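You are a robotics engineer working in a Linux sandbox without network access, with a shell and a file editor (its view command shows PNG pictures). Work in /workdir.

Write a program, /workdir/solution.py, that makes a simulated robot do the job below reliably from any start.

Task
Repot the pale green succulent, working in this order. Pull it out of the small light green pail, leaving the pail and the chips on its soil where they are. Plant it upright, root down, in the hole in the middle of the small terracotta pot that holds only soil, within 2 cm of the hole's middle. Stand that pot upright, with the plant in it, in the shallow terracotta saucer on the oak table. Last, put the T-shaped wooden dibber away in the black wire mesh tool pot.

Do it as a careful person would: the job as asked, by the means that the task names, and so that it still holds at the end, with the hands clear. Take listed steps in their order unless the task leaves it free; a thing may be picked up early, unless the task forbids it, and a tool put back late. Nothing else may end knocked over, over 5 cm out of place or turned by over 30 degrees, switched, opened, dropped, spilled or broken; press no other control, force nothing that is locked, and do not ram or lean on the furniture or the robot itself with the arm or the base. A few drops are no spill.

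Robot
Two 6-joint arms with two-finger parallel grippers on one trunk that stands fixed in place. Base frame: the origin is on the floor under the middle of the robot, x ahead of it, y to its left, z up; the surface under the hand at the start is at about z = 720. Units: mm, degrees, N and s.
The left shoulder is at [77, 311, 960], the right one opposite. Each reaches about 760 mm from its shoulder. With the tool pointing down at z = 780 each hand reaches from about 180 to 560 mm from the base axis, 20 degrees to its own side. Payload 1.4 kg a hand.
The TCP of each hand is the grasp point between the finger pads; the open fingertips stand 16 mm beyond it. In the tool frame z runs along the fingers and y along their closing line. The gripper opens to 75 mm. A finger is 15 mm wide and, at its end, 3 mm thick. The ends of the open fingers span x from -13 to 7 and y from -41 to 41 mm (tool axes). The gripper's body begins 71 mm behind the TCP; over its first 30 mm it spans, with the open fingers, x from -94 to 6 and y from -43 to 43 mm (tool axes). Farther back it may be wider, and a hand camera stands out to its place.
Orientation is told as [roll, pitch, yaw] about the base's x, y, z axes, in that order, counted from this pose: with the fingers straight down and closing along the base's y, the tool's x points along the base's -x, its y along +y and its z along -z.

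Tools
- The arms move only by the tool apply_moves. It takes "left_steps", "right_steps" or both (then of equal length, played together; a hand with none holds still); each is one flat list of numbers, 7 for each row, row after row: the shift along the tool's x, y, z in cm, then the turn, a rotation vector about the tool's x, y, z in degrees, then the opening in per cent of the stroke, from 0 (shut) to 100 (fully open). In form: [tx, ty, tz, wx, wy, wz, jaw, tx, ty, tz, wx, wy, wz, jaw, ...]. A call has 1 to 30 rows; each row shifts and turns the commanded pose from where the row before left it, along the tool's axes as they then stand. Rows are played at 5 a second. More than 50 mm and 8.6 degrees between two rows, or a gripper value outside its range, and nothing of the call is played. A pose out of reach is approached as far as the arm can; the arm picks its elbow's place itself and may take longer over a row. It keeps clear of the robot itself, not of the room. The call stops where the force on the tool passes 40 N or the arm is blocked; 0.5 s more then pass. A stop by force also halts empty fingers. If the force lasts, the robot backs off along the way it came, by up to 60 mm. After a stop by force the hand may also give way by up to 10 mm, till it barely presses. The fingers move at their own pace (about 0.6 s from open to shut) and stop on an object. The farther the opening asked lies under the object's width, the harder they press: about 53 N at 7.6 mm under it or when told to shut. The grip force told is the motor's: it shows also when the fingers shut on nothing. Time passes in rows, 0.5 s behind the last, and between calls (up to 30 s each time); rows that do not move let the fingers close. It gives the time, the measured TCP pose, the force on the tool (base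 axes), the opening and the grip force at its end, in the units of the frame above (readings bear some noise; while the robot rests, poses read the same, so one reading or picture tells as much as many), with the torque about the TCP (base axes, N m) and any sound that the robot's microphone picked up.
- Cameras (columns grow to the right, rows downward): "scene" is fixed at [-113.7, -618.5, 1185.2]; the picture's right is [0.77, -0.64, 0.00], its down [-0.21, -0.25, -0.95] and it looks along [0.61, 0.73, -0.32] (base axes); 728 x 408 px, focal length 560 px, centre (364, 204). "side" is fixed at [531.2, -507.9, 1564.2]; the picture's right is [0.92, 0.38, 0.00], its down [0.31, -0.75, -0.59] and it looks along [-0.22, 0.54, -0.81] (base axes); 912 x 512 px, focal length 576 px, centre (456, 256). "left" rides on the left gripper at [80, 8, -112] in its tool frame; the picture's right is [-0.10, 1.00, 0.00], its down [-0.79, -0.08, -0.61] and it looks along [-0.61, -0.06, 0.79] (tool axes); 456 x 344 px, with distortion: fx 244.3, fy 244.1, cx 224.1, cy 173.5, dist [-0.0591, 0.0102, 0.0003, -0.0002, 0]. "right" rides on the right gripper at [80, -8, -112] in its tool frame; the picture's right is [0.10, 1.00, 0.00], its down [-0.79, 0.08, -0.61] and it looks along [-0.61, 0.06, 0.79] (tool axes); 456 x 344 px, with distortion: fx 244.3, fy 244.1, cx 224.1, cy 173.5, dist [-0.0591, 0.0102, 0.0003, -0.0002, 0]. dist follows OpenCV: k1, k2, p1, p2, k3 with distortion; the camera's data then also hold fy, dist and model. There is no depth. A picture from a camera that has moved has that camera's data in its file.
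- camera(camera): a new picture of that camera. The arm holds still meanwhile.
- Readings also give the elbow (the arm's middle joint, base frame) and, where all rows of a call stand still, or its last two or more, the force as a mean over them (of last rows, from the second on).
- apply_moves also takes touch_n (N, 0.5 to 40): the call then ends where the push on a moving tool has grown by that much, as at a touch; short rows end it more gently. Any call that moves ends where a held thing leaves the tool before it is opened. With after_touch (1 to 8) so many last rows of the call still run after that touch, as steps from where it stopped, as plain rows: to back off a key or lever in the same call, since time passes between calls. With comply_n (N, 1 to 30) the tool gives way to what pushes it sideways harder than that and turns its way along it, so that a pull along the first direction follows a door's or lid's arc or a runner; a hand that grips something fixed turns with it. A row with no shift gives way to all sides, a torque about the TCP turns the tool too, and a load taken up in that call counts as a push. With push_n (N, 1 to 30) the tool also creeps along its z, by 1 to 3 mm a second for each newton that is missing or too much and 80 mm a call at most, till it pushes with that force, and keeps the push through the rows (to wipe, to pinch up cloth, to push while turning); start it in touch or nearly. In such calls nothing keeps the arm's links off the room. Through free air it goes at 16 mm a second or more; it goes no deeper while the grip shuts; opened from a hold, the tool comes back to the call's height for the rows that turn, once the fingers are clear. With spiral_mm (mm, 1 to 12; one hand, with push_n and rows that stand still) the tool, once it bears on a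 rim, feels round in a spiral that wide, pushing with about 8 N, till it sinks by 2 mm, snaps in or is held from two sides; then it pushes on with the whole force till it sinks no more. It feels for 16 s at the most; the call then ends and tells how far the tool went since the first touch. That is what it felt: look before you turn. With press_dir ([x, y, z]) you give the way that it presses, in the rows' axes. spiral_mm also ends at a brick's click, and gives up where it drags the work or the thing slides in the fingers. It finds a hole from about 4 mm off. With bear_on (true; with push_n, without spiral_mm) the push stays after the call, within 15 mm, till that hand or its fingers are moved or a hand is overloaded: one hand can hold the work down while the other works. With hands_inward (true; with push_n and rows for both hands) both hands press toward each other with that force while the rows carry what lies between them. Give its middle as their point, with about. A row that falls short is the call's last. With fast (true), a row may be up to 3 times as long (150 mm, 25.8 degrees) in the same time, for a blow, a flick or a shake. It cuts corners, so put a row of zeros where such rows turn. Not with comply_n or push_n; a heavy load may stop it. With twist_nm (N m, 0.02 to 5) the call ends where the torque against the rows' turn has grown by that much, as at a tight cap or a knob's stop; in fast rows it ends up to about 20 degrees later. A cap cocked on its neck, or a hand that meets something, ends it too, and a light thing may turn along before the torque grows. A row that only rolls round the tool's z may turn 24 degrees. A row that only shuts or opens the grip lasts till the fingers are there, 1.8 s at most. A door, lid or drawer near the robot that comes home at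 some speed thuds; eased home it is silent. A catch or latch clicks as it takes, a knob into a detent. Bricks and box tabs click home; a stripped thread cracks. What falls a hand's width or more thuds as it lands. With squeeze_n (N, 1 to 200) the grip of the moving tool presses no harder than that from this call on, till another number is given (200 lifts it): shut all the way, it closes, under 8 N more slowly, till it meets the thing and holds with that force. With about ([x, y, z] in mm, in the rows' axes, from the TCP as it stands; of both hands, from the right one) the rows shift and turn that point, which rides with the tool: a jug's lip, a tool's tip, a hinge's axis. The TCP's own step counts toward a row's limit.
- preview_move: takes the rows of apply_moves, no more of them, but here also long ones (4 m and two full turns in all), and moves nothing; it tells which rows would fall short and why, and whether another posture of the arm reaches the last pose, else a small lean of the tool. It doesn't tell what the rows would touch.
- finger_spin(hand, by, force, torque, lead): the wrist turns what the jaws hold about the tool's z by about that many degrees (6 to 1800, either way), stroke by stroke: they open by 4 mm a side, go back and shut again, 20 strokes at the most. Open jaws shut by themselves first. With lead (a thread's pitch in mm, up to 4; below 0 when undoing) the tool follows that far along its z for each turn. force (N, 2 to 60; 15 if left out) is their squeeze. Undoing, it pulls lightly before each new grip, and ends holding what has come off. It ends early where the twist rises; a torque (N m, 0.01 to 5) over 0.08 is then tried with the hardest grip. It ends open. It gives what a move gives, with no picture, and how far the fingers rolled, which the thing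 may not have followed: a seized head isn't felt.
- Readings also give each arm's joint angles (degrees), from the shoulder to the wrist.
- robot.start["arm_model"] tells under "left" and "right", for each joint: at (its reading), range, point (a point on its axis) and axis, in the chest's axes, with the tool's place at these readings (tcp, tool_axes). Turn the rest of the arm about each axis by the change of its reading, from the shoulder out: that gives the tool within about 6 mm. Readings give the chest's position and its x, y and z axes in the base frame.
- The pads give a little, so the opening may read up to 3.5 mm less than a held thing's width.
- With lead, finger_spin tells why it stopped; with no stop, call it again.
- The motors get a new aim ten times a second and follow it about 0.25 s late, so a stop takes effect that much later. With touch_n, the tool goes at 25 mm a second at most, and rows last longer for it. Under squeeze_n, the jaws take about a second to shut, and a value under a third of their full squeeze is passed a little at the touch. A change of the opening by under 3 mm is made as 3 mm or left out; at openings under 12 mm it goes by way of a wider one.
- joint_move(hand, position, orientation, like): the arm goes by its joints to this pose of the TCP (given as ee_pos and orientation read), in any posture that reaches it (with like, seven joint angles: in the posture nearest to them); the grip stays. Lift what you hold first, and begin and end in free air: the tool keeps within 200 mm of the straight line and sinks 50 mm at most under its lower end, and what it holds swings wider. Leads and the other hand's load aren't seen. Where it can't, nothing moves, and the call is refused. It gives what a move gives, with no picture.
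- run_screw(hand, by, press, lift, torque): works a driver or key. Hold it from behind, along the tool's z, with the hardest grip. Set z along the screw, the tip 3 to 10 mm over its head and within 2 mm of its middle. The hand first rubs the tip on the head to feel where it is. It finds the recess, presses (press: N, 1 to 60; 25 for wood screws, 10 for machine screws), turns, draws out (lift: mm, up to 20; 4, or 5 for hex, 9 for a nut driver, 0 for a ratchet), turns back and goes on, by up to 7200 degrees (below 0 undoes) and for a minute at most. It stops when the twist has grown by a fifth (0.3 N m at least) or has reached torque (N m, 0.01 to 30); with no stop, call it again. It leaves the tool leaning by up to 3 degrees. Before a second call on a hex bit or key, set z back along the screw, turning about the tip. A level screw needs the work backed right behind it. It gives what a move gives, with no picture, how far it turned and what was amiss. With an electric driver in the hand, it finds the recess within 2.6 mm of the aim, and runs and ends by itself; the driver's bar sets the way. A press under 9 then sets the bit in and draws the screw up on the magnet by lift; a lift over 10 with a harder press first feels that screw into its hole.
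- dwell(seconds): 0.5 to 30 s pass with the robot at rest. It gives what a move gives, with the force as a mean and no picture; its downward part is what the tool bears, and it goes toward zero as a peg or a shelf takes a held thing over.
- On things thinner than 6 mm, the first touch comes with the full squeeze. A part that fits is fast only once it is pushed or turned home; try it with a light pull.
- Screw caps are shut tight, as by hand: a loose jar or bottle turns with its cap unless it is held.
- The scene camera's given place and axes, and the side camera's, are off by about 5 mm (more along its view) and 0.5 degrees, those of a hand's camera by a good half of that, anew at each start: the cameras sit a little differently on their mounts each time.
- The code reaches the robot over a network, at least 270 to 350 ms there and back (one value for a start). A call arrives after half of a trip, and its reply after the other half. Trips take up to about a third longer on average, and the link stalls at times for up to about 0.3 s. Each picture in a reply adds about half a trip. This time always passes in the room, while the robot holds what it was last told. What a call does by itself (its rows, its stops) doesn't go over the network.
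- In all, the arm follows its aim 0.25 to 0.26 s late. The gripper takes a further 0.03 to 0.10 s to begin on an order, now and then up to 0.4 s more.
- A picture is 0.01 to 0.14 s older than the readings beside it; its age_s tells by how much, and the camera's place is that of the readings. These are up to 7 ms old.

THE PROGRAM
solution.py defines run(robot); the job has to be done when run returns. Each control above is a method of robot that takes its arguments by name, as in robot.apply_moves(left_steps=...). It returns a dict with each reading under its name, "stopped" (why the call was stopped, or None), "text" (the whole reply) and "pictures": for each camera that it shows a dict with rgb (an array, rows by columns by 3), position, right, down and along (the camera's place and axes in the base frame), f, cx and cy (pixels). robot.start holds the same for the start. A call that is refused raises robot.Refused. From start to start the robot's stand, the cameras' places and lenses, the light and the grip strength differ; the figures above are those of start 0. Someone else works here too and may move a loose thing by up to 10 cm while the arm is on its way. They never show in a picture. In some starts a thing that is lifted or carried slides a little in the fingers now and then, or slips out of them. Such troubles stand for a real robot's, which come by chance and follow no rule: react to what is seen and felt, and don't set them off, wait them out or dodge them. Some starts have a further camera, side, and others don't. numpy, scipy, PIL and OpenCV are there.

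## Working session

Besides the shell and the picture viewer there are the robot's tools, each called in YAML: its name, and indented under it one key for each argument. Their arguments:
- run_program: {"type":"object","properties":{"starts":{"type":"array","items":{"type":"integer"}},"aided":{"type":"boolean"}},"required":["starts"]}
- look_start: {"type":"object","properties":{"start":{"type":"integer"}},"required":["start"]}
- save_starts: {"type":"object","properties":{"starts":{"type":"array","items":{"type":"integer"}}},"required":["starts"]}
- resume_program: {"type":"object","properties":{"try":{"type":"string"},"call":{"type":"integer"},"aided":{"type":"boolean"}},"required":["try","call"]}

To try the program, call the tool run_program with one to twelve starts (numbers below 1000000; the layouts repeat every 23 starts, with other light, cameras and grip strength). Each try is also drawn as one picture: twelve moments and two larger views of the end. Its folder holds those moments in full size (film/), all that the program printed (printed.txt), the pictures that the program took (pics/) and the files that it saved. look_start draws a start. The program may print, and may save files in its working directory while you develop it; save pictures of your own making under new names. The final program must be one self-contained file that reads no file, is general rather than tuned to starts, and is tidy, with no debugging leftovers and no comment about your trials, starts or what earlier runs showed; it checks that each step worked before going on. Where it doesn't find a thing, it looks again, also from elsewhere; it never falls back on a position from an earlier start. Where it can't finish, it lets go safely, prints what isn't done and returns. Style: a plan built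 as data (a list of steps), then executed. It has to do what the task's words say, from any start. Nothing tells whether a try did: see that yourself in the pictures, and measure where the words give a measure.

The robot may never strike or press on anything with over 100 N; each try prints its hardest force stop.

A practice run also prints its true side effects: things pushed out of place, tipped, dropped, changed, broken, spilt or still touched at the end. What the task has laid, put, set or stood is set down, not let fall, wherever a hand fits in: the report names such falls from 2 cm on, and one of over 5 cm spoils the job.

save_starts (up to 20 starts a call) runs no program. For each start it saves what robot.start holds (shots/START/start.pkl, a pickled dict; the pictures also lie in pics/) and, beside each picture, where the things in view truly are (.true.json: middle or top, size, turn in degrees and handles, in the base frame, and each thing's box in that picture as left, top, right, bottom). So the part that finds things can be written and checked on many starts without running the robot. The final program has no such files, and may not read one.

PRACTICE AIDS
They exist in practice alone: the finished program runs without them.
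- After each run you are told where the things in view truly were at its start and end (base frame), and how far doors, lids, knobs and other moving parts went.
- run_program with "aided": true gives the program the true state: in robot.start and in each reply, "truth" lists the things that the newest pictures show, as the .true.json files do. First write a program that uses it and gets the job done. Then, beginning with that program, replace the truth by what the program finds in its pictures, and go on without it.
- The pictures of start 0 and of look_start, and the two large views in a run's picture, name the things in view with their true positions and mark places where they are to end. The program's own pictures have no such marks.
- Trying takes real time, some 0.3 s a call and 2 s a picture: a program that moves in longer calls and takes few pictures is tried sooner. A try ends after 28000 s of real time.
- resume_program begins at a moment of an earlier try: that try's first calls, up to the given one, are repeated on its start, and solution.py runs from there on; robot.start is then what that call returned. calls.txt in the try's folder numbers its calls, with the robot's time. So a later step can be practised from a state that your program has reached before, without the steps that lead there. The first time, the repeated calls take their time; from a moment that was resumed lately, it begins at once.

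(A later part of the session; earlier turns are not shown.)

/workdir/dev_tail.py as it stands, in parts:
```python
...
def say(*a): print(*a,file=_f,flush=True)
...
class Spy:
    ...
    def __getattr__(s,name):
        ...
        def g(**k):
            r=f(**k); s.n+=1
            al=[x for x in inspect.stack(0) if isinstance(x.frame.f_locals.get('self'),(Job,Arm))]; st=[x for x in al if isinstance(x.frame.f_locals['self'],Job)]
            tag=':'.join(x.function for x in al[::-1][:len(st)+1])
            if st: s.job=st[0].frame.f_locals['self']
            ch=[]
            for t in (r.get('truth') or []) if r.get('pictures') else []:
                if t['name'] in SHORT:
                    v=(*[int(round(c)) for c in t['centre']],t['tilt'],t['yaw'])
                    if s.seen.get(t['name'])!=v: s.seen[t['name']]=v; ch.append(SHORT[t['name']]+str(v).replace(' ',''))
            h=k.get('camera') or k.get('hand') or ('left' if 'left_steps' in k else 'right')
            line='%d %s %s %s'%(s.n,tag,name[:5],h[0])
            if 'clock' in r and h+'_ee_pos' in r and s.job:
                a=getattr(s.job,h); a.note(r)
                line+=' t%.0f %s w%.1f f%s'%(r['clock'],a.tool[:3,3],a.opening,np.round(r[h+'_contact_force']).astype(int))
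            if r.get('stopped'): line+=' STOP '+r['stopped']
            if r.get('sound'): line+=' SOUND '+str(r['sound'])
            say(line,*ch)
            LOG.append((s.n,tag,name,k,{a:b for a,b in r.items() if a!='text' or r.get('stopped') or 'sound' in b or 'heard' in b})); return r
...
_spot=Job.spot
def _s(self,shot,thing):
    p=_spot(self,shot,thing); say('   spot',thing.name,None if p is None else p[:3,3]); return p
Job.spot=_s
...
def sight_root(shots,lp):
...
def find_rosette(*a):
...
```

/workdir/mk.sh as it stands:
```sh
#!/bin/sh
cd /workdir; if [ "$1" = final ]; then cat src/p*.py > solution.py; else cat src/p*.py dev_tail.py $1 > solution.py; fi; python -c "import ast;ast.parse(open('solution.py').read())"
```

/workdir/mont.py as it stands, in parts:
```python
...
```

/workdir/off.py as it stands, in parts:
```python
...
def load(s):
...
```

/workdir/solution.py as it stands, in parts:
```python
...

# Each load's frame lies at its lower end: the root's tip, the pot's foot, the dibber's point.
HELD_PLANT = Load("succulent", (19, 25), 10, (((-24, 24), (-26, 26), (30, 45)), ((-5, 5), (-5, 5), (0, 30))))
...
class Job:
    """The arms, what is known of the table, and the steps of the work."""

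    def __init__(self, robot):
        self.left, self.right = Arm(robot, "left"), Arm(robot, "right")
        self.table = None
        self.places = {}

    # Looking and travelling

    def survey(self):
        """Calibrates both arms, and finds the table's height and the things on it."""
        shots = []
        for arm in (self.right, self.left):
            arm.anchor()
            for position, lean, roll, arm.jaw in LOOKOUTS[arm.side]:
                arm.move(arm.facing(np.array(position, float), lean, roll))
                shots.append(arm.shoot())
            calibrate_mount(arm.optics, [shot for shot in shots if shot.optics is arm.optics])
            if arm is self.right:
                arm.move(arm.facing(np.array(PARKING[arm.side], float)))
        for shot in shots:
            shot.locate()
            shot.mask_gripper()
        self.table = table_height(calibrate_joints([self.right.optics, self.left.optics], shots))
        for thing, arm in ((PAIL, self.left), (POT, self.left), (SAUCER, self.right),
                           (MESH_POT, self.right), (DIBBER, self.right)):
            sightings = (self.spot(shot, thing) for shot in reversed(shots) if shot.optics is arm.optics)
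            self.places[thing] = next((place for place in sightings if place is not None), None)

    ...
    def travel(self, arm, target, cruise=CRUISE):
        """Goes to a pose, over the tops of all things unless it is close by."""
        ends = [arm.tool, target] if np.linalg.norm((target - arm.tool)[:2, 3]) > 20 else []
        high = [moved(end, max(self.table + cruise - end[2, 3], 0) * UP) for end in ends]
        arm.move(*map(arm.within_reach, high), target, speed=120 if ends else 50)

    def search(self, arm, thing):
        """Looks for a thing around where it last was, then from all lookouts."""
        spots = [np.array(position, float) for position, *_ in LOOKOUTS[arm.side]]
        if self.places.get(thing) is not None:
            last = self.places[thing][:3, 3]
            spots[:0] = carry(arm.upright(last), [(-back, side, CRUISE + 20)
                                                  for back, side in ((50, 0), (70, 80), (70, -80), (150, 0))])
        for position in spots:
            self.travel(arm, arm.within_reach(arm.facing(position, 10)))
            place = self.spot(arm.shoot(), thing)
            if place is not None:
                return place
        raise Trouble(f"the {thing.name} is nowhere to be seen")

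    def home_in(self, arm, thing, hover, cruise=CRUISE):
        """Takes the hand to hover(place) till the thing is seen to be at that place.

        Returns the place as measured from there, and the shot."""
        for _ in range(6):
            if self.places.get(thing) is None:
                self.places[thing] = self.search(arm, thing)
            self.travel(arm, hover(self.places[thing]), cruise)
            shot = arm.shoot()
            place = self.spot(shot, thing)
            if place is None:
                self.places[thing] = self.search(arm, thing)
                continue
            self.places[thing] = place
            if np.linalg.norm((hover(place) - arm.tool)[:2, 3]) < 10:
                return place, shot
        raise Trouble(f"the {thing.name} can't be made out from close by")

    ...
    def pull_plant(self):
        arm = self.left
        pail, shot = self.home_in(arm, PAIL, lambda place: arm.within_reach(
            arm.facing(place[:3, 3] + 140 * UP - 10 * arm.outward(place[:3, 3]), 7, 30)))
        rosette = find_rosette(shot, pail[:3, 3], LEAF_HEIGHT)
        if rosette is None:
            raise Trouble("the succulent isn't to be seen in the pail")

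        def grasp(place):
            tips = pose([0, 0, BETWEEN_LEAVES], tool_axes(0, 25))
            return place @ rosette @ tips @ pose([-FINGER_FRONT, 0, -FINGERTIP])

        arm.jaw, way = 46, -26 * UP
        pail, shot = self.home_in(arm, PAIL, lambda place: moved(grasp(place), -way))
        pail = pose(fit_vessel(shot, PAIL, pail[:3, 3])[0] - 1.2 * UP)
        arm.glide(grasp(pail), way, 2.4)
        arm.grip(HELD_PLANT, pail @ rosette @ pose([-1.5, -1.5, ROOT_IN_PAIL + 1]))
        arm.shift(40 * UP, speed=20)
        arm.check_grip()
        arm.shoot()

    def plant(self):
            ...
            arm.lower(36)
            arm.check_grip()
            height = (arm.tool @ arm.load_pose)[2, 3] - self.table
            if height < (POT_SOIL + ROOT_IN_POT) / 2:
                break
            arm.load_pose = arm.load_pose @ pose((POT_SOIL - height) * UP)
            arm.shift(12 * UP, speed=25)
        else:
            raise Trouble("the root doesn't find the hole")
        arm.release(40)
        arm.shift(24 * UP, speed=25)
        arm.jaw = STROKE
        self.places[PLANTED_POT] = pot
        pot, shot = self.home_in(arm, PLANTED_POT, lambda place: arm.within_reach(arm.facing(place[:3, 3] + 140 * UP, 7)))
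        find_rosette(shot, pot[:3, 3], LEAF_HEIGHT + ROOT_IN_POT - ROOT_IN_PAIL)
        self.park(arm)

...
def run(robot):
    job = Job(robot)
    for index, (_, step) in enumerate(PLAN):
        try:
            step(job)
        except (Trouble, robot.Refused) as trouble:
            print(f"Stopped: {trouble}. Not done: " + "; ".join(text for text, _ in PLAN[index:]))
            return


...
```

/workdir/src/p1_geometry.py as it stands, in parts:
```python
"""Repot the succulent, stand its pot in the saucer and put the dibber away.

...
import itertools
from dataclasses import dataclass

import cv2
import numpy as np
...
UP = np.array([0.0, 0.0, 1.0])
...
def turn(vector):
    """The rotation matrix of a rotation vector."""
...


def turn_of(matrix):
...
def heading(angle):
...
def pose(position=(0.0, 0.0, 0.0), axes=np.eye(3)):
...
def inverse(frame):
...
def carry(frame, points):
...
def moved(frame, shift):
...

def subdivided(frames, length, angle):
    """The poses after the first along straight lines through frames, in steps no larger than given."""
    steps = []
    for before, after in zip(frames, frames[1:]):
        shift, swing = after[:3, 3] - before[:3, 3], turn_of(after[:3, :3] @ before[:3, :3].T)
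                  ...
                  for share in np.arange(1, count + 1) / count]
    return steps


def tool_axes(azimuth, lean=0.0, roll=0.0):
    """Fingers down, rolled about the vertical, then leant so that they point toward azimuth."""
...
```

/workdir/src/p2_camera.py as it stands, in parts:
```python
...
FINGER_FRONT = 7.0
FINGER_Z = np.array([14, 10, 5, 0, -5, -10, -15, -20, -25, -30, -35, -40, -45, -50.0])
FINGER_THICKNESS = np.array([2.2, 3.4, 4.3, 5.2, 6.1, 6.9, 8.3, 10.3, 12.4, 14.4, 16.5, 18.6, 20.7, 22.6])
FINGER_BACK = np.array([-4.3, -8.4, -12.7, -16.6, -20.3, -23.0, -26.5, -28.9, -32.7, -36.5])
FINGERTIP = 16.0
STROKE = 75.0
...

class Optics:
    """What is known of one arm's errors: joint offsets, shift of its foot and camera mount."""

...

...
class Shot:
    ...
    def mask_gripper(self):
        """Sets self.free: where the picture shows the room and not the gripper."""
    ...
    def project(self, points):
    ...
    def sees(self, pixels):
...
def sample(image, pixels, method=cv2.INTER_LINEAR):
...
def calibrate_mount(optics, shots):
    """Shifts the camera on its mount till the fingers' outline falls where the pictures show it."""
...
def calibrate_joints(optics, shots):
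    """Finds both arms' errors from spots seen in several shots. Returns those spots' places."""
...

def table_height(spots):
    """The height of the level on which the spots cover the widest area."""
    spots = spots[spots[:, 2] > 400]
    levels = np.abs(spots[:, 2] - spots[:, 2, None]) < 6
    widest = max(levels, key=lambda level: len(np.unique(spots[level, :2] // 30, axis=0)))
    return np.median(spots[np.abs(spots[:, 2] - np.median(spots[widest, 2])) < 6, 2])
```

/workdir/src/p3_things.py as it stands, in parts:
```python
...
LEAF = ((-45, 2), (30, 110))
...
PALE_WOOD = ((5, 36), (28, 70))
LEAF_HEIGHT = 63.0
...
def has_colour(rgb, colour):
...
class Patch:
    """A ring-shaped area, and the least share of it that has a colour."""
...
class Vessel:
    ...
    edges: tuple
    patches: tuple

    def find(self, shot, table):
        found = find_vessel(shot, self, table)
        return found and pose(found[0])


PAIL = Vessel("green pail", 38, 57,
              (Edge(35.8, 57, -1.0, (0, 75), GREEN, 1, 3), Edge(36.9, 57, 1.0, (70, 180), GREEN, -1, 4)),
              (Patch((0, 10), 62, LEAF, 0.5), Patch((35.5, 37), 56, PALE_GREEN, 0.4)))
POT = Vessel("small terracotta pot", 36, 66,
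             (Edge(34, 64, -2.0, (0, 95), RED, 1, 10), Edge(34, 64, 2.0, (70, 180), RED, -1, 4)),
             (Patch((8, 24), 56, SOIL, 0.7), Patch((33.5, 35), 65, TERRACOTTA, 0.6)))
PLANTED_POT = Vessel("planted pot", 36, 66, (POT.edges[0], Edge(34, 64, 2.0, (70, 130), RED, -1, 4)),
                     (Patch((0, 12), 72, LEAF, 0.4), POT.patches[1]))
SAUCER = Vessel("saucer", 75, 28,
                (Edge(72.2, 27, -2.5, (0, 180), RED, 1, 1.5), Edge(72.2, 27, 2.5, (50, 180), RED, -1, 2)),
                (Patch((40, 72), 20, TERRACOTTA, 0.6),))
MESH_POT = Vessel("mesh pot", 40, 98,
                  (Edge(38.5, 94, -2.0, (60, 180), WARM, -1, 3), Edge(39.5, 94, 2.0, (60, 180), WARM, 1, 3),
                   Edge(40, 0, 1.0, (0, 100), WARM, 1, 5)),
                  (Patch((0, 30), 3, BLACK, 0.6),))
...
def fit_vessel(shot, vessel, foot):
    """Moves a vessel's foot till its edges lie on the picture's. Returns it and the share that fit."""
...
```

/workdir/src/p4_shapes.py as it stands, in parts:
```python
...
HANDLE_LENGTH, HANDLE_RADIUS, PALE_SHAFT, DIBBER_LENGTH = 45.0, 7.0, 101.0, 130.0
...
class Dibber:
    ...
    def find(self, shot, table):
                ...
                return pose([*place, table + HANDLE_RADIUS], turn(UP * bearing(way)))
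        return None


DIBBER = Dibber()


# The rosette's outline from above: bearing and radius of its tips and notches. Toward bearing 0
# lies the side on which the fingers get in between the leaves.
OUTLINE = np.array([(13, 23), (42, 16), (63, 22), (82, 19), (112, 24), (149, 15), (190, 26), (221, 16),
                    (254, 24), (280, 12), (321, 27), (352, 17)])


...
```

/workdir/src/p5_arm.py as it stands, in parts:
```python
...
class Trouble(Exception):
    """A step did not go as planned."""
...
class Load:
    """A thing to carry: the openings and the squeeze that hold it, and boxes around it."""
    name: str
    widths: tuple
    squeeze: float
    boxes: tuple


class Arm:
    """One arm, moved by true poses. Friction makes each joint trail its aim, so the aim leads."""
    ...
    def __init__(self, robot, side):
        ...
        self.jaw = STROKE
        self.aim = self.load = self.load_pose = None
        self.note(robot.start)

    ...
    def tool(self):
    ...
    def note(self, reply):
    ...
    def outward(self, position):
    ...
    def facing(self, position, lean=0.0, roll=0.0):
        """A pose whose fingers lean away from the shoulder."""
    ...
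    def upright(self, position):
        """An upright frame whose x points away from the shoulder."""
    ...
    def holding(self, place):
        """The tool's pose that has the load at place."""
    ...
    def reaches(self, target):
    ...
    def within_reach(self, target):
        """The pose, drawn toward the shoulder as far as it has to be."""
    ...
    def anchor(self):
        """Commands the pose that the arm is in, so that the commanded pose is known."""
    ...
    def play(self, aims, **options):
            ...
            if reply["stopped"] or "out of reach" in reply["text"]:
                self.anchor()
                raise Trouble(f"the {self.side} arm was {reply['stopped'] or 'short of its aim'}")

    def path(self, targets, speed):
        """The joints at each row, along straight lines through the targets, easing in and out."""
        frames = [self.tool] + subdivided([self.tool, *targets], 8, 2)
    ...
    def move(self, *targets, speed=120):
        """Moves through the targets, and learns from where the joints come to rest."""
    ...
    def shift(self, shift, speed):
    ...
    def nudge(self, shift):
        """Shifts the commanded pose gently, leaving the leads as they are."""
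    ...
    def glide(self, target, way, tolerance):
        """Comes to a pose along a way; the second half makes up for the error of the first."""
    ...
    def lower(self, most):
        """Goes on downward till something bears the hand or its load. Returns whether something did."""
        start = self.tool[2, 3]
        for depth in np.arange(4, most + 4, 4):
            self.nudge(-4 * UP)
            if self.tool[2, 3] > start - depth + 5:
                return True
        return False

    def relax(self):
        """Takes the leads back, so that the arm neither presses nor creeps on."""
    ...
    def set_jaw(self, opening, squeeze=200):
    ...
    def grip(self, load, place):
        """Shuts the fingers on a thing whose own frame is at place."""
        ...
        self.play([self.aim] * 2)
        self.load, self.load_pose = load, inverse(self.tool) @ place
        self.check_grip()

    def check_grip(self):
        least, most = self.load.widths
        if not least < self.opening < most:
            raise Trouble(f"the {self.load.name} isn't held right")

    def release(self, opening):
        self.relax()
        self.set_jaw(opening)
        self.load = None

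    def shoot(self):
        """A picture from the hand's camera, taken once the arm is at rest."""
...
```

View /workdir/tmp/m1.png

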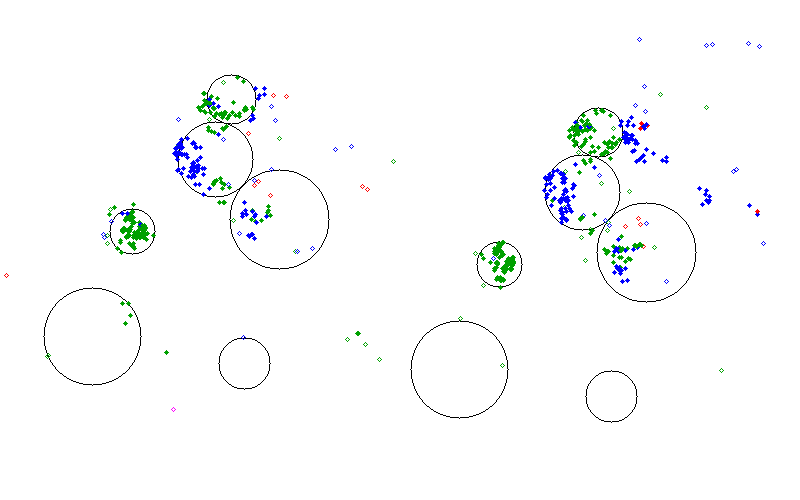

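```bash
cd /workdir && cp -r src src_030 && python - <<'E'
import re
def sub(f,a,b):
    s=open(f).read(); assert s.count(a)==1,(f,a,s.count(a)); open(f,'w').write(s.replace(a,b))
s=open('src/p2_camera.py').read()
i=s.index('def table_height')
s=s[:i]+'''def table_height(spots):
    """The height of the lowest level on which the spots cover a wide area."""
    spots = spots[spots[:, 2] > 400]
    areas = np.array([len(np.unique(spots[np.abs(spots[:, 2] - z) < 6, :2] // 30, axis=0)) for z in spots[:, 2]])
    height = spots[areas > 0.4 * areas.max(), 2].min()
    for _ in range(20):
        height = np.median(spots[np.abs(spots[:, 2] - height) < 10, 2])
    return height


def tall_growth(spots, table):
    """Upright cylinders around the clusters of high spots: x, y, radius and top."""
    spots = spots[spots[:, 2] > table + 70]
    spots = spots[(np.linalg.norm(spots - spots[:, None], axis=-1) < 20).sum(1) > 2]
    return [(x, y, 30, z + 20) for x, y, z in spots]


'''
open('src/p2_camera.py','w').write(s)
sub('src/p2_camera.py','''class Optics:''','''def hand_points(opening):
    """Points on the outside of the gripper and of its camera, in the tool frame."""
    half = opening / 2
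    levels = [(16, -4, half + 3), (-15, -27, half + 9), (-40, -46, half + 19), (-60, -62, half + 27),
              (-71, -94, 43), (-101, -94, 45), (-140, -94, 50)]
    hand = [(x, y, z) for z, back, side in levels for x in np.linspace(back, FINGER_FRONT, 5) for y in (-side, 0, side)]
    return np.array(hand + list(itertools.product((35, 70, 110), (-25, 0, 25), (-99, -140))))


class Optics:''')
sub('src/p4_shapes.py','''        return None


DIBBER''','''        return None

    def shows(self, shot, place):
        """Whether the shot shows pale wood all along the shaft of a dibber at place."""
        points = np.dstack(np.broadcast_arrays(np.arange(0, PALE_SHAFT - 10, 2)[:, None], np.arange(-4, 5, 2), 0))
        pixels = shot.project(carry(place, points))
        seen = shot.sees(pixels)[:, 2]
        return seen.sum() > 10 and has_colour(sample(shot.rgb, pixels), PALE_WOOD).any(1)[seen].mean() > 0.8


DIBBER''')
sub('src/p5_arm.py','''        self.aim = self.load = self.load_pose = None
''','''        self.aim = self.load = self.load_pose = self.gripped_at = None
''')
sub('src/p5_arm.py','''        self.load, self.load_pose = load, inverse(self.tool) @ place
        self.check_grip()

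    def check_grip(self):
        least, most = self.load.widths
        if not least < self.opening < most:
            raise Trouble(f"the {self.load.name} isn't held right")

    def release(self, opening):
        self.relax()
        self.set_jaw(opening)
        self.load = None
''','''        least, most = load.widths
        if not least < self.opening < most:
            self.set_jaw(load.open)
            raise Trouble(f"the fingers didn't get a good hold of the {load.name}")
        self.load, self.load_pose, self.gripped_at = load, inverse(self.tool) @ place, self.tool

    def check_grip(self):
        if self.load and self.opening < self.load.widths[0] / 2:
            name, self.load = self.load.name, None
            raise Trouble(f"the {name} has slipped out of the fingers")

    def release(self):
        self.relax()
        load, self.load = self.load, None
        self.set_jaw(load.open)
''')
sub('src/p5_arm.py','''    """A thing to carry: the openings and the squeeze that hold it, and boxes around it."""
    name: str
    widths: tuple
''','''    """A thing to carry: the opening that clears it, those that hold it, the squeeze, and boxes around it."""
    name: str
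    open: float
    widths: tuple
''')
sub('src/p5_arm.py','''                self.anchor()
                raise Trouble(f"the {self.side} arm was {reply['stopped'] or 'short of its aim'}")
''','''                self.anchor()
                self.check_grip()
                raise Trouble(f"the {self.side} arm was stopped: {reply['stopped'] or 'out of reach'}")
            self.check_grip()
''')
sub('src/p5_arm.py','''        """Goes on downward till something bears the hand or its load. Returns whether something did."""
        start = self.tool[2, 3]
        for depth in np.arange(4, most + 4, 4):
            self.nudge(-4 * UP)
            if self.tool[2, 3] > start - depth + 5:
                return True
        return False
''','''        """Goes on downward till something bears the hand or its load."""
        start = self.tool[2, 3]
        for depth in np.arange(4, most + 4, 4):
            self.nudge(-4 * UP)
            if self.tool[2, 3] > start - depth + 5:
                return
        raise Trouble(f"the {self.side} hand met nothing on its way down")
''')
sub('src/p1_geometry.py','''from dataclasses import dataclass
''','''from dataclasses import dataclass
from typing import Callable
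''')
sub('src/p1_geometry.py','''def subdivided(''','''def apart(one, other):
    """The distance between two poses as seen from above."""
    return np.linalg.norm((one - other)[:2, 3])


def subdivided(''')
E
cat > src/p6_job.py <<'E'
# ------------------------------------------------------------------------------ the job

# Places to look from: position of the tool, lean, roll and opening.
LOOKOUTS = {
    "right": [((330, -200, 1000), 10, 0, 0), ((330, -60, 1000), 15, 0, 0), ((400, -200, 980), 0, 0, 0),
              ((400, -100, 960), 0, -40, 75), ((400, -130, 960), 20, 40, 75), ((390, -150, 940), -10, -60, 75)],
    "left": [((330, 330, 1000), 10, 0, 0), ((340, 150, 1000), 10, 0, 0), ((340, 0, 1000), 10, 0, 0),
             ((380, 0, 930), 0, 30, 75), ((360, 40, 940), 15, -10, 75), ((420, 170, 950), 10, -45, 75)]}
PARKING = {"right": (280, -330, 1000), "left": (280, 330, 1000)}

# Heights over the table.
CRUISE = 190.0
ROOT_IN_PAIL, ROOT_IN_POT, POT_SOIL, SAUCER_FLOOR = 28.0, 35.0, 56.0, 8.0
BETWEEN_LEAVES = 59.0
PLANTED_LEAVES = LEAF_HEIGHT + ROOT_IN_POT - ROOT_IN_PAIL

# Each load's frame lies at its lower end: the root's tip, the pot's foot, the dibber's point.
HELD_PLANT = Load("succulent", 44, (19, 25), 10, (((-24, 24), (-26, 26), (30, 45)), ((-5, 5), (-5, 5), (0, 30))))
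HELD_POT = Load("pot", STROKE, (64, 74), 60, (((-30, 30), (-34, 34), (0, 70)),))
HELD_DIBBER = Load("dibber", 24, (5, 14), 60, (((-DIBBER_LENGTH, 0), (-8, 8), (-6, 6)),))

# Ways to take the dibber's shaft, in its own frame, the best first: the fingers lean toward the point.
DIBBER_HOLDS = [pose([30, 0, 0], turn([tilt, 0, 0]) @ turn([0, -lean, 0]) @ tool_axes(azimuth)) @ pose([0, 0, -10])
                for azimuth in (180, 0) for lean in (20, 8) for tilt in (0, -18, 18)]

ATTEMPTS = 8


class Job:
    """The arms, what is known of the table, and the steps of the work."""

    def __init__(self, robot):
        self.arms = {side: Arm(robot, side) for side in ("right", "left")}
        self.troubles = (Trouble, robot.Refused)
        self.table = None
        self.growth = []
        self.places = {}

    # Looking and travelling

    def survey(self):
        """Calibrates both arms, and finds the table's height and the things on it."""
        right, left = self.arms.values()
        shots = []
        for arm in (right, left):
            arm.anchor()
            for position, lean, roll, arm.jaw in LOOKOUTS[arm.side]:
                arm.move(arm.facing(np.array(position, float), lean, roll))
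                shots.append(arm.shoot())
            calibrate_mount(arm.optics, [shot for shot in shots if shot.optics is arm.optics])
            if arm is right:
                arm.move(arm.facing(np.array(PARKING[arm.side], float)))
        for shot in shots:
            shot.locate()
            shot.mask_gripper()
        spots = calibrate_joints([right.optics, left.optics], shots)
        self.table = table_height(spots)
        self.growth = tall_growth(spots, self.table)
        for thing, arm in ((PAIL, left), (POT, left), (SAUCER, right), (MESH_POT, right), (DIBBER, right)):
            any(self.spot(shot, thing) for shot in reversed(shots) if shot.optics is arm.optics)

    def spot(self, shot, thing, raised=0.0):
        """Whether the shot shows the thing. If so, its place is noted."""
        place = thing.find(shot, self.table + raised)
        if place is not None:
            self.places[thing] = place
        return place is not None

    def travel(self, arm, target, cruise=CRUISE):
        """Goes to a pose, over the tops of all things unless it is close by."""
        far = apart(target, arm.tool) > 20 or np.linalg.norm(turn_of((inverse(arm.tool) @ target)[:3, :3])) > 30
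        high = [moved(end, max(self.table + cruise - end[2, 3], 0) * UP) for end in (arm.tool, target) if far]
        arm.move(*map(arm.within_reach, high), target, speed=120 if far else 50)

    def overlook(self, arm, place, height):
        """A pose from which the hand's camera looks down on a place."""
        return arm.within_reach(arm.facing(place[:3, 3] + height * UP - height / 6 * arm.outward(place[:3, 3]), 8))

    def search(self, arm, thing):
        """Looks for a thing around where it last was, then from all lookouts."""
        positions = [np.array(position, float) for position, *_ in LOOKOUTS[arm.side]]
        if thing in self.places:
            positions[:0] = carry(arm.upright(self.places[thing][:3, 3]),
                                  [(-back, side, CRUISE + 20) for back, side in ((50, 0), (70, 80), (70, -80), (150, 0))])
        for position in positions:
            self.travel(arm, arm.within_reach(arm.facing(position, 10)))
            if self.spot(arm.shoot(), thing):
                return
        raise Trouble(f"the {thing.name} is nowhere to be seen")

    def locate(self, arm, thing):
        if thing not in self.places:
            self.search(arm, thing)
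        return self.places[thing]

    def home_in(self, arm, thing, hover, cruise=CRUISE):
        """Takes the hand to hover(place) till the thing is seen to be at that place.

        Returns the place as measured from there, and the shot."""
        for _ in range(3):
            expected = self.locate(arm, thing)
            self.travel(arm, hover(expected), cruise)
            shot = arm.shoot()
            if not self.spot(shot, thing):
                self.search(arm, thing)
            elif apart(self.places[thing], expected) < 10:
                return self.places[thing], shot
            if apart(self.places[thing], expected) > 20:
                raise Trouble(f"the {thing.name} has been moved")
        raise Trouble(f"the {thing.name} can't be made out from close by")

    def room(self, tool, opening, vessels):
        """How far the hand at a pose keeps from the tall plants and from the vessels."""
        posts = self.growth + [(*self.places[vessel][:2, 3], vessel.radius, self.table + vessel.top)
                               for vessel in vessels if vessel in self.places]
        x, y, radius, top = np.array(posts).T[..., None]
        points = carry(tool, hand_points(opening)).T
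        return np.maximum(np.hypot(points[0] - x, points[1] - y) - radius, points[2] - top).min()

    def choose(self, arm, poses, rise, opening, vessels):
        """Which of the poses leaves the hand room enough, or the most, and can be come down to."""
        rooms = [min(self.room(tool, opening, vessels), 10) if arm.reaches(tool) and arm.reaches(moved(tool, rise * UP))
                 else -np.inf for tool in poses]
        if max(rooms) < -10:
            raise Trouble(f"there is no way in for the {arm.side} hand")
        return np.argmax(rooms)

    def park(self, arm):
        self.travel(arm, arm.facing(np.array(PARKING[arm.side], float)))

    # The succulent

    def pull_plant(self, arm):
        pail, shot = self.home_in(arm, PAIL, lambda place: arm.within_reach(
            arm.facing(place[:3, 3] + 140 * UP - 10 * arm.outward(place[:3, 3]), 7, 30)))
        rosette = find_rosette(shot, pail[:3, 3], LEAF_HEIGHT)
        if rosette is None:
            raise Trouble("the succulent isn't to be seen in the pail")

        def grasp(place):
            tips = pose([0, 0, BETWEEN_LEAVES], tool_axes(0, 25))
            return place @ rosette @ tips @ pose([-FINGER_FRONT, 0, -FINGERTIP])

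        arm.jaw, way = 46, -26 * UP
        pail, shot = self.home_in(arm, PAIL, lambda place: moved(grasp(place), -way))
        pail = pose(fit_vessel(shot, PAIL, pail[:3, 3])[0] - 1.2 * UP)
        arm.glide(grasp(pail), way, 2.4)
        arm.grip(HELD_PLANT, pail @ rosette @ pose([-1.5, -1.5, ROOT_IN_PAIL + 1]))
        arm.shift(40 * UP, speed=20)

    def plant(self, arm):
        def root_over(place, height):
            return arm.holding(arm.upright(place[:3, 3] + height * UP))

        for aside in [np.zeros(3)] * 2 + [3 * heading(angle) for angle in range(0, 360, 60)]:
            shots = []
            for height in (POT_SOIL + 28, POT_SOIL + 16):
                pot, shot = self.home_in(arm, POT, lambda place: root_over(place, height))
                shots.append(shot)
            offset = sight_root(shots, arm.load_pose)
            if offset is not None:
                arm.load_pose = arm.load_pose @ pose(offset)
            arm.glide(root_over(moved(pot, aside), POT_SOIL + 2), -14 * UP, 1.6)
            arm.lower(40)
            height = (arm.tool @ arm.load_pose)[2, 3] - self.table
            if height < (POT_SOIL + ROOT_IN_POT) / 2:
                break
            arm.load_pose = arm.load_pose @ pose((POT_SOIL - height) * UP)
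            arm.shift(12 * UP, speed=25)
        else:
            raise Trouble("the root doesn't find the hole")
        self.spot(arm.shoot(), PLANTED_POT)
        arm.release()
        arm.shift(24 * UP, speed=25)

    def is_planted(self, arm):
        arm.jaw = STROKE
        for height in (140, 170, 120):
            self.travel(arm, self.overlook(arm, self.locate(arm, POT), height))
            shot = arm.shoot()
            if self.spot(shot, PLANTED_POT):
                self.places[POT] = self.places[PLANTED_POT]
                rosette = find_rosette(shot, self.places[POT][:3, 3], PLANTED_LEAVES)
                if rosette is not None and apart(rosette, pose()) < 15:
                    return True
        return False

    # The pot

    def take_pot(self, arm):
        def grasp(place, lean, back=0.0, up=0.0):
            return arm.upright(place[:3, 3]) @ pose([-3 - back, 0, 60 + up], tool_axes(0, lean))

        arm.jaw, leans = STROKE, (15, 25, 35, 45)
        lean = leans[self.choose(arm, [grasp(self.locate(arm, PLANTED_POT), lean) for lean in leans], 50, STROKE, [MESH_POT])]
        self.home_in(arm, PLANTED_POT, lambda place: grasp(place, lean, 34, 45))
        pot, _ = self.home_in(arm, PLANTED_POT, lambda place: grasp(place, lean, 34))
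        arm.glide(grasp(pot, lean), 34 * arm.outward(pot[:3, 3]), 3.0)
        if not self.spot(arm.shoot(), PLANTED_POT) or apart(self.places[PLANTED_POT], pot) > 8:
            raise Trouble("the pot isn't between the fingers")
        arm.grip(HELD_POT, arm.upright(self.places[PLANTED_POT][:3, 3]))
        arm.move(arm.holding(arm.upright(pot[:3, 3] + (SAUCER.height + 20) * UP)), speed=50)

    def stand_pot(self, arm):
        def foot_over(place, height):
            return arm.holding(arm.upright(place[:3, 3] + height * UP))

        saucer, _ = self.home_in(arm, SAUCER, lambda place: foot_over(place, SAUCER.height + 18), cruise=0)
        arm.move(foot_over(saucer, SAUCER_FLOOR + 10), speed=30)
        arm.lower(28)
        self.spot(arm.shoot(), SAUCER)
        arm.release()
        arm.shift(12 * UP - 32 * arm.outward(saucer[:3, 3]), speed=30)

    def stands_in_saucer(self, arm):
        arm.jaw = STROKE
        for height in (190, 220, 160):
            self.travel(arm, self.overlook(arm, self.locate(arm, SAUCER), height))
            shot = arm.shoot()
            self.spot(shot, SAUCER)
            if self.spot(shot, PLANTED_POT, SAUCER_FLOOR) and apart(self.places[PLANTED_POT], self.places[SAUCER]) < 35:
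                return True
        return False

    # The dibber

    def take_dibber(self, arm):
        arm.jaw, dibber = STROKE, self.locate(arm, DIBBER)
        hold = DIBBER_HOLDS[self.choose(arm, [dibber @ hold for hold in DIBBER_HOLDS], 90, HELD_DIBBER.open,
                                        [MESH_POT, SAUCER, PLANTED_POT])]
        dibber, _ = self.home_in(arm, DIBBER, lambda place: moved(place @ hold, 70 * UP))
        arm.set_jaw(HELD_DIBBER.open)
        arm.glide(moved(dibber @ hold, 8 * UP), -30 * UP, 3.0)
        if not DIBBER.shows(arm.shoot(), dibber):
            raise Trouble("the dibber isn't between the fingers")
        arm.lower(24)
        arm.grip(HELD_DIBBER, dibber @ pose([DIBBER_LENGTH, 0, -1]))
        arm.shift(40 * UP, speed=60)
        arm.shoot()

    def stow_dibber(self, arm):
        def point_at(place, azimuth, aside, height):
            steep = pose([-aside, 0, height], turn(UP * 180) @ turn([0, 68, 0]))
            return arm.holding(arm.upright(place[:3, 3]) @ pose(axes=turn(UP * azimuth)) @ steep)

        mesh, _ = self.home_in(arm, MESH_POT, lambda place: self.overlook(arm, place, CRUISE))
        azimuths = (0, -30, 30, -60, 60, -80, 80, -100, 100)
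        azimuth = azimuths[self.choose(arm, [point_at(mesh, azimuth, 24, 8) for azimuth in azimuths], 115, HELD_DIBBER.open,
                                       [SAUCER, PLANTED_POT])]
        arm.move(arm.within_reach(moved(arm.tool, 30 * UP)), point_at(mesh, azimuth, 10, MESH_POT.height + 25))
        self.spot(arm.shoot(), MESH_POT)
        arm.move(point_at(mesh, azimuth, 16, 50), speed=60)
        self.spot(arm.shoot(), MESH_POT)
        arm.move(point_at(mesh, azimuth, 24, 8), speed=40)
        self.spot(arm.shoot(), MESH_POT)
        arm.release()
        arm.move(arm.tool @ pose([0, 0, -50]), speed=80)

    def is_stowed(self, arm):
        arm.jaw = STROKE
        self.travel(arm, self.overlook(arm, self.locate(arm, MESH_POT), 220))
        self.spot(arm.shoot(), MESH_POT)
        return True

    # Carrying out a step

    def back_off(self, arm):
        """Gets the hand, and what it holds, clear of whatever they are at."""
        with contextlib.suppress(*self.troubles):
            if arm.tool[2, 3] < self.table + 130:
                arm.shift(35 * (UP if arm.load else -arm.tool[:3, 2]), speed=30)

    def put_back(self, arm):
        """Sets a held thing down where it was taken from."""
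        with contextlib.suppress(*self.troubles):
            self.travel(arm, moved(arm.gripped_at, 20 * UP))
            arm.lower(40)
            arm.release()
        self.back_off(arm)

    def carry_out(self, step):
        """Does a step, and tries again after trouble. Returns whether it is seen to be done."""
        arm, taken, done = self.arms[step.side], False, False
        for _ in range(ATTEMPTS):
            try:
                if not arm.load:
                    done = taken and step.check(self, arm)
                    if done:
                        break
                    step.take(self, arm)
                taken = True
                step.put(self, arm)
            except self.troubles as trouble:
                print(f"Setback: {trouble}.")
                self.back_off(arm)
        if arm.load:
            self.put_back(arm)
        return done


@dataclass(frozen=True)
class Step:
    """A thing is taken with one hand, put at its goal, and then checked to be there."""
    text: str
    side: str
    take: Callable
    put: Callable
    check: Callable


PLAN = [
    Step("move the succulent from the pail into the small pot", "left", Job.pull_plant, Job.plant, Job.is_planted),
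    Step("stand the pot in the saucer", "right", Job.take_pot, Job.stand_pot, Job.stands_in_saucer),
    Step("put the dibber into the mesh pot", "right", Job.take_dibber, Job.stow_dibber, Job.is_stowed),
]


def run(robot):
    job, steps = Job(robot), list(PLAN)
    try:
        job.survey()
        while steps:
            step = steps[0]
            done = job.carry_out(step)
            if done:
                steps.pop(0)
            if not (done and steps and steps[0].side == step.side):
                job.park(job.arms[step.side])
            if not done:
                break
    except job.troubles as trouble:
        print(f"Stopped: {trouble}.")
    print("Not done: " + "; ".join(step.text for step in steps) + "." if steps else "The job is done.")
E
python - <<'E'
def sub(f,a,b):
    s=open(f).read(); assert s.count(a)==1,(f,a,s.count(a)); open(f,'w').write(s.replace(a,b))
f='/workdir/src/p3_things.py'
sub(f,'''    patches: tuple

    def find''','''    patches: tuple
    contents: float = 0.0  # how far they stand over the rim

    @property
    def top(self):
        return self.height + self.contents

    def find''')
sub(f,"(Patch((0, 12), 72, LEAF, 0.4), POT.patches[1]))","(Patch((0, 12), 72, LEAF, 0.4), POT.patches[1]), contents=28)")
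f='/workdir/dev_tail.py'
sub(f,'''def _s(self,shot,thing):
    p=_spot(self,shot,thing); say('   spot',thing.name,None if p is None else p[:3,3]); return p''','''def _s(self,shot,thing,*a):
    p=_spot(self,shot,thing,*a); say('   spot',thing.name,self.places[thing][:3,3] if p else None); return p
_ch=Job.choose
def _c(self,arm,poses,rise,o,v):
    k=_ch(self,arm,poses,rise,o,v); say('   choose',k,'room %.0f'%self.room(poses[k],o,v)); return k
Job.choose=_c
_sh=Dibber.shows
def _d(self,*a):
    k=_sh(self,*a); say('   shows',k); return k
Dibber.shows=_d''')
sub(f,"a=getattr(s.job,h); a.note(r)","a=s.job.arms[h]; a.note(r)")
sub(f,"tag=':'.join(x.function for x in al[::-1][:len(st)+1])","tag=':'.join(x.function for x in al[::-1][:len(st)+1]).replace('carry_out:','')")
sub(f,"if r.get('sound'): line+=' SOUND '+str(r['sound'])","if 'heard' in r.get('text',''): line+=' SOUND '+r['text'][r['text'].index('heard'):][:30].split('\\n')[0]")
E
cat > t32.py <<'E'
from off import *
for run in ('030_start0','030_start1'):
    print(table_height(pickle.load(open('tmp/spots_%s.pkl'%run,'rb'))))
class R: Refused=Exception; start=pickle.load(open('shots/0/start.pkl','rb'))
job=Job(R); arm=job.arms['right']; job.table=720
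G=tall_growth(pickle.load(open('tmp/spots_030_start0.pkl','rb')),720)
for d in ((0,0),(-50,-50),(-50,0)):
    d=np.array([*d,0.]); job.growth=[(x+d[0],y+d[1],r,z) for x,y,r,z in G]
    job.places={SAUCER:pose([340,-160,720]+d),PLANTED_POT:pose([340,-160,728]+d),MESH_POT:pose([570,-200,720]+d)}
    for dy in range(100,-101,-20):
        row=''
        for dx in range(-100,101,20):
            P=pose([480+dx,-190+dy,727]+d,turn(UP*90)); pts=carry(P,[(x,0,0) for x in range(0,131,10)]+[(0,-22,0),(0,22,0)])[:,:2]-d[:2]
            free=all(np.linalg.norm(pts-c,axis=1).min()>r+7 for c,r in (((340,-160),75),((570,-200),40),((623,17),70),((527,108),50)))
            if np.hypot(dx,dy)>101 or not free: row+='   .  '; continue
            try:
                k=job.choose(arm,[P@h for h in DIBBER_HOLDS],90,24,[MESH_POT,SAUCER,PLANTED_POT]); row+='%2d:%-3d'%(k,min(job.room(P@DIBBER_HOLDS[k],24,[MESH_POT,SAUCER,PLANTED_POT]),99))
            except Trouble: row+='  XX  '
        print(row)
    for k in (0,1,3,6,7,8,9):
        arm.load_pose=inverse(DIBBER_HOLDS[k])@pose([130,0,-1]); mesh=job.places[MESH_POT]
        def point_at(place, azimuth, aside, height):
            steep = pose([-aside, 0, height], turn(UP * 180) @ turn([0, 68, 0]))
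            return arm.holding(arm.upright(place[:3, 3]) @ pose(axes=turn(UP * azimuth)) @ steep)
        print(k,[(a,round(job.room(point_at(mesh,a,24,8),24,[SAUCER,PLANTED_POT]))) for a in range(-180,180,20) if arm.reaches(point_at(mesh,a,24,8)) and arm.reaches(point_at(mesh,a,10,123))])
E
python t32.py
```

```text
721.6403469972404
721.138079002922
   .     .     .     .     .   1:12    .     .     .     .     .  
   .     .     .   0:10  0:16  1:14  4:12  7:10 10:1     .     .  
   .     .     .   5:16  0:14  1:14  4:10  7:10 10:4     .     .  
   .     .     .     .   0:14  1:16  4:10  7:15 10:10    .     .  
   .     .     .     .   0:18  1:20  4:12    .     .     .     .  
   .     .     .   5:8   0:20  1:20  1:10    .     .     .     .  
   .     .     .   2:10  0:23  1:25  1:13    .     .     .     .  
   .     .     .   0:14  0:28  0:11  1:13    .     .     .     .  
   .     .     .   0:24  0:38  0:22  1:15  7:-2    .     .     .  
   .     .     .   0:35  0:45  0:35  0:23  0:7     .     .     .  
   .     .     .     .     .   0:35    .     .     .     .     .  
0 [(-60, 64), (-40, 34), (-20, 26), (0, 38), (20, 64), (40, 104), (60, 117)]
1 [(-100, 22), (-80, 59), (-60, 36), (-40, 24), (-20, 35), (0, 65), (20, 101), (40, 123)]
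3 [(-60, 53), (-40, 32), (-20, 25), (0, 32), (20, 53), (40, 102), (60, 114)]
6 [(-60, 53), (60, 114)]
7 [(-100, 23), (-80, 52)]
8 [(80, 110), (100, 126)]
9 []
   .     .     .     .     .   1:12    .     .     .     .     .  
   .     .     .   0:10  0:16  1:14  4:12  7:10 10:1     .     .  
   .     .     .   5:16  0:14  1:14  4:10  7:10 10:4     .     .  
   .     .     .     .   0:14  1:16  4:10  7:15 10:10    .     .  
   .     .     .     .   0:18  1:20  4:12    .     .     .     .  
   .     .     .   5:8   0:20  1:20  1:10    .     .     .     .  
   .     .     .   2:10  0:23  1:25  1:13    .     .     .     .  
   .     .     .   0:14  0:28  0:11  1:13    .     .     .     .  
   .     .     .   0:24  0:38  0:22  1:15  7:-2    .     .     .  
   .     .     .   0:35  0:45  0:35  0:23  2:7     .     .     .  
   .     .     .     .     .   0:35    .     .     .     .     .  
0 [(-80, 22), (-60, 64), (-40, 45), (-20, 26), (0, 29), (20, 64), (40, 94), (60, 115), (80, 128)]
1 [(-100, 22), (-80, 59), (-60, 48), (-40, 22), (-20, 27), (0, 65), (20, 89), (40, 119)]
3 [(-80, 7), (-60, 62), (-40, 32), (-20, 25), (0, 29), (20, 49), (40, 94), (60, 109), (80, 129)]
6 [(-80, 20), (-60, 40), (60, 110), (80, 127)]
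7 [(-100, 20), (-80, 38), (40, 111), (60, 135)]
8 [(-60, 19), (-40, 43), (80, 107), (100, 122)]
9 [(-80, -3), (-60, 39), (60, 109), (80, 130)]
   .     .     .     .     .   1:12    .     .     .     .     .  
   .     .     .   0:10  0:16  1:14  4:12  7:10 10:1     .     .  
   .     .     .   5:16  0:14  1:14  4:10  7:10 10:4     .     .  
   .     .     .     .   0:14  1:16  4:10  7:15 10:10    .     .  
   .     .     .     .   0:18  1:20  4:12    .     .     .     .  
   .     .     .   5:8   0:20  1:20  1:10    .     .     .     .  
   .     .     .   2:10  0:23  1:25  1:13    .     .     .     .  
   .     .     .   0:14  0:28  0:11  1:13    .     .     .     .  
   .     .     .   0:24  0:38  0:22  1:15  7:-2    .     .     .  
   .     .     .   0:35  0:45  0:35  0:23  2:7     .     .     .  
   .     .     .     .     .   0:35    .     .     .     .     .  
0 [(-80, 24), (-60, 64), (-40, 32), (-20, 26), (0, 41), (20, 64), (40, 107), (60, 118), (80, 131)]
1 [(-100, 22), (-80, 59), (-60, 34), (-40, 24), (-20, 38), (0, 65), (20, 104), (40, 124)]
3 [(-80, 24), (-60, 52), (-40, 32), (-20, 26), (0, 32), (20, 57), (40, 102), (60, 116), (80, 132)]
6 [(-80, 25), (-60, 55), (60, 115), (80, 132)]
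7 [(-100, 24), (-80, 52), (40, 120), (60, 138)]
8 [(-60, 24), (-40, 55), (80, 112), (100, 127)]
9 [(-80, 1), (-60, 47), (60, 116), (80, 136)]
```

```bash
cd /workdir && cat > t33.py <<'E'
from off import *
zs=np.arange(16,-61,-2.); 
def pts(o):
    th=np.interp(-zs,-FINGER_Z,FINGER_THICKNESS); bk=np.interp(-zs,np.r_[-FINGER_Z[:10],60],np.r_[FINGER_BACK,-62])
    return np.vstack([np.c_[x+0*zs,s*(o/2+t*th),zs] for x in (7,bk) for s in (-1,1) for t in (0,1)]+[hand_points(o)[48:]])
for az,at in ((180,33),(0,24),(0,22)):
  for lean in (20,8):
    hold=pose([at,0,0],turn([0,-lean,0])@tool_axes(az))@pose([0,0,-10]); lp=inverse(hold)@pose([130,0,-1])
    p=carry(hold,pts(24)); gap=np.hypot(p[:,0],p[:,2]).min()-7
    row=[]
    for steep,aside,h in ((68,24,8),(68,24,14),(62,27,8),(62,27,14),(75,15,8),(75,15,14)):
        T=pose([-aside,0,h],turn(UP*180)@turn([0,steep,0]))@inverse(lp); p=carry(T,pts(24)); r=np.hypot(p[:,0],p[:,1])
        row.append(round(np.hypot(r-39,np.maximum(p[:,2]-96,0)).min()-2))
    print(az,at,lean,'handle gap %.1f'%gap,row)
E
python t33.py
```

```text
180 33 20 handle gap 4.2 [14, 15, 8, 9, 16, 19]
180 33 8 handle gap 9.1 [13, 16, 8, 9, 12, 17]
0 24 20 handle gap 8.6 [8, 14, 6, 11, 6, 12]
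0 24 8 handle gap 9.8 [-2, 3, -2, 4, -2, 1]
0 22 20 handle gap 6.7 [10, 15, 7, 11, 8, 14]
0 22 8 handle gap 7.8 [-1, 5, 0, 5, -2, 3]
```

```bash
cd /workdir && python - <<'E'
def sub(f,a,b):
    s=open(f).read(); assert s.count(a)==1,(f,a,s.count(a)); open(f,'w').write(s.replace(a,b))
f='src/p6_job.py'
sub(f,'''DIBBER_HOLDS = [pose([30, 0, 0], turn([tilt, 0, 0]) @ turn([0, -lean, 0]) @ tool_axes(azimuth)) @ pose([0, 0, -10])
                for azimuth in (180, 0) for lean in (20, 8) for tilt in (0, -18, 18)]
''','''DIBBER_HOLDS = [pose([along, 0, 0], turn([tilt, 0, 0]) @ turn([0, -lean, 0]) @ tool_axes(azimuth)) @ pose([0, 0, -10])
                for azimuth, along in ((180, 33), (0, 22)) for lean in (20, 8) for tilt in (0, -18, 18)]

# Ways to stand it in the mesh pot: the pose of its point, near the wall that the handle leans away from.
DIBBER_STANDS = [pose(axes=turn(UP * azimuth)) @ pose([-aside, 0, 11], turn(UP * 180) @ turn([0, slope, 0]))
                 for slope, aside in ((68, 24), (60, 28)) for azimuth in (0, 20, -20, 40, -40, 60, -60, 80, -80, 100, -100)]
''')
s=open(f).read(); i=s.index('    def stow_dibber'); j=s.index('        arm.release()\n        arm.move(arm.tool @')
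s=s[:i]+'''    def stow_dibber(self, arm):
        mesh, _ = self.home_in(arm, MESH_POT, lambda place: self.overlook(arm, place, CRUISE))
        stands = [arm.upright(mesh[:3, 3]) @ stand for stand in DIBBER_STANDS]
        stand = stands[self.choose(arm, [arm.holding(stand) for stand in stands], 115, HELD_DIBBER.open,
                                   [SAUCER, PLANTED_POT])]
        over = pose(mesh[:3, 3] + (MESH_POT.height + 25) * UP, stand[:3, :3])
        arm.move(arm.within_reach(moved(arm.tool, 30 * UP)), arm.within_reach(arm.holding(over)))
        self.spot(arm.shoot(), MESH_POT)
        arm.move(arm.holding(stand), speed=50)
        self.spot(arm.shoot(), MESH_POT)
'''+s[j:]
open(f,'w').write(s)
E
./mk.sh
```

```text
(no output)
```

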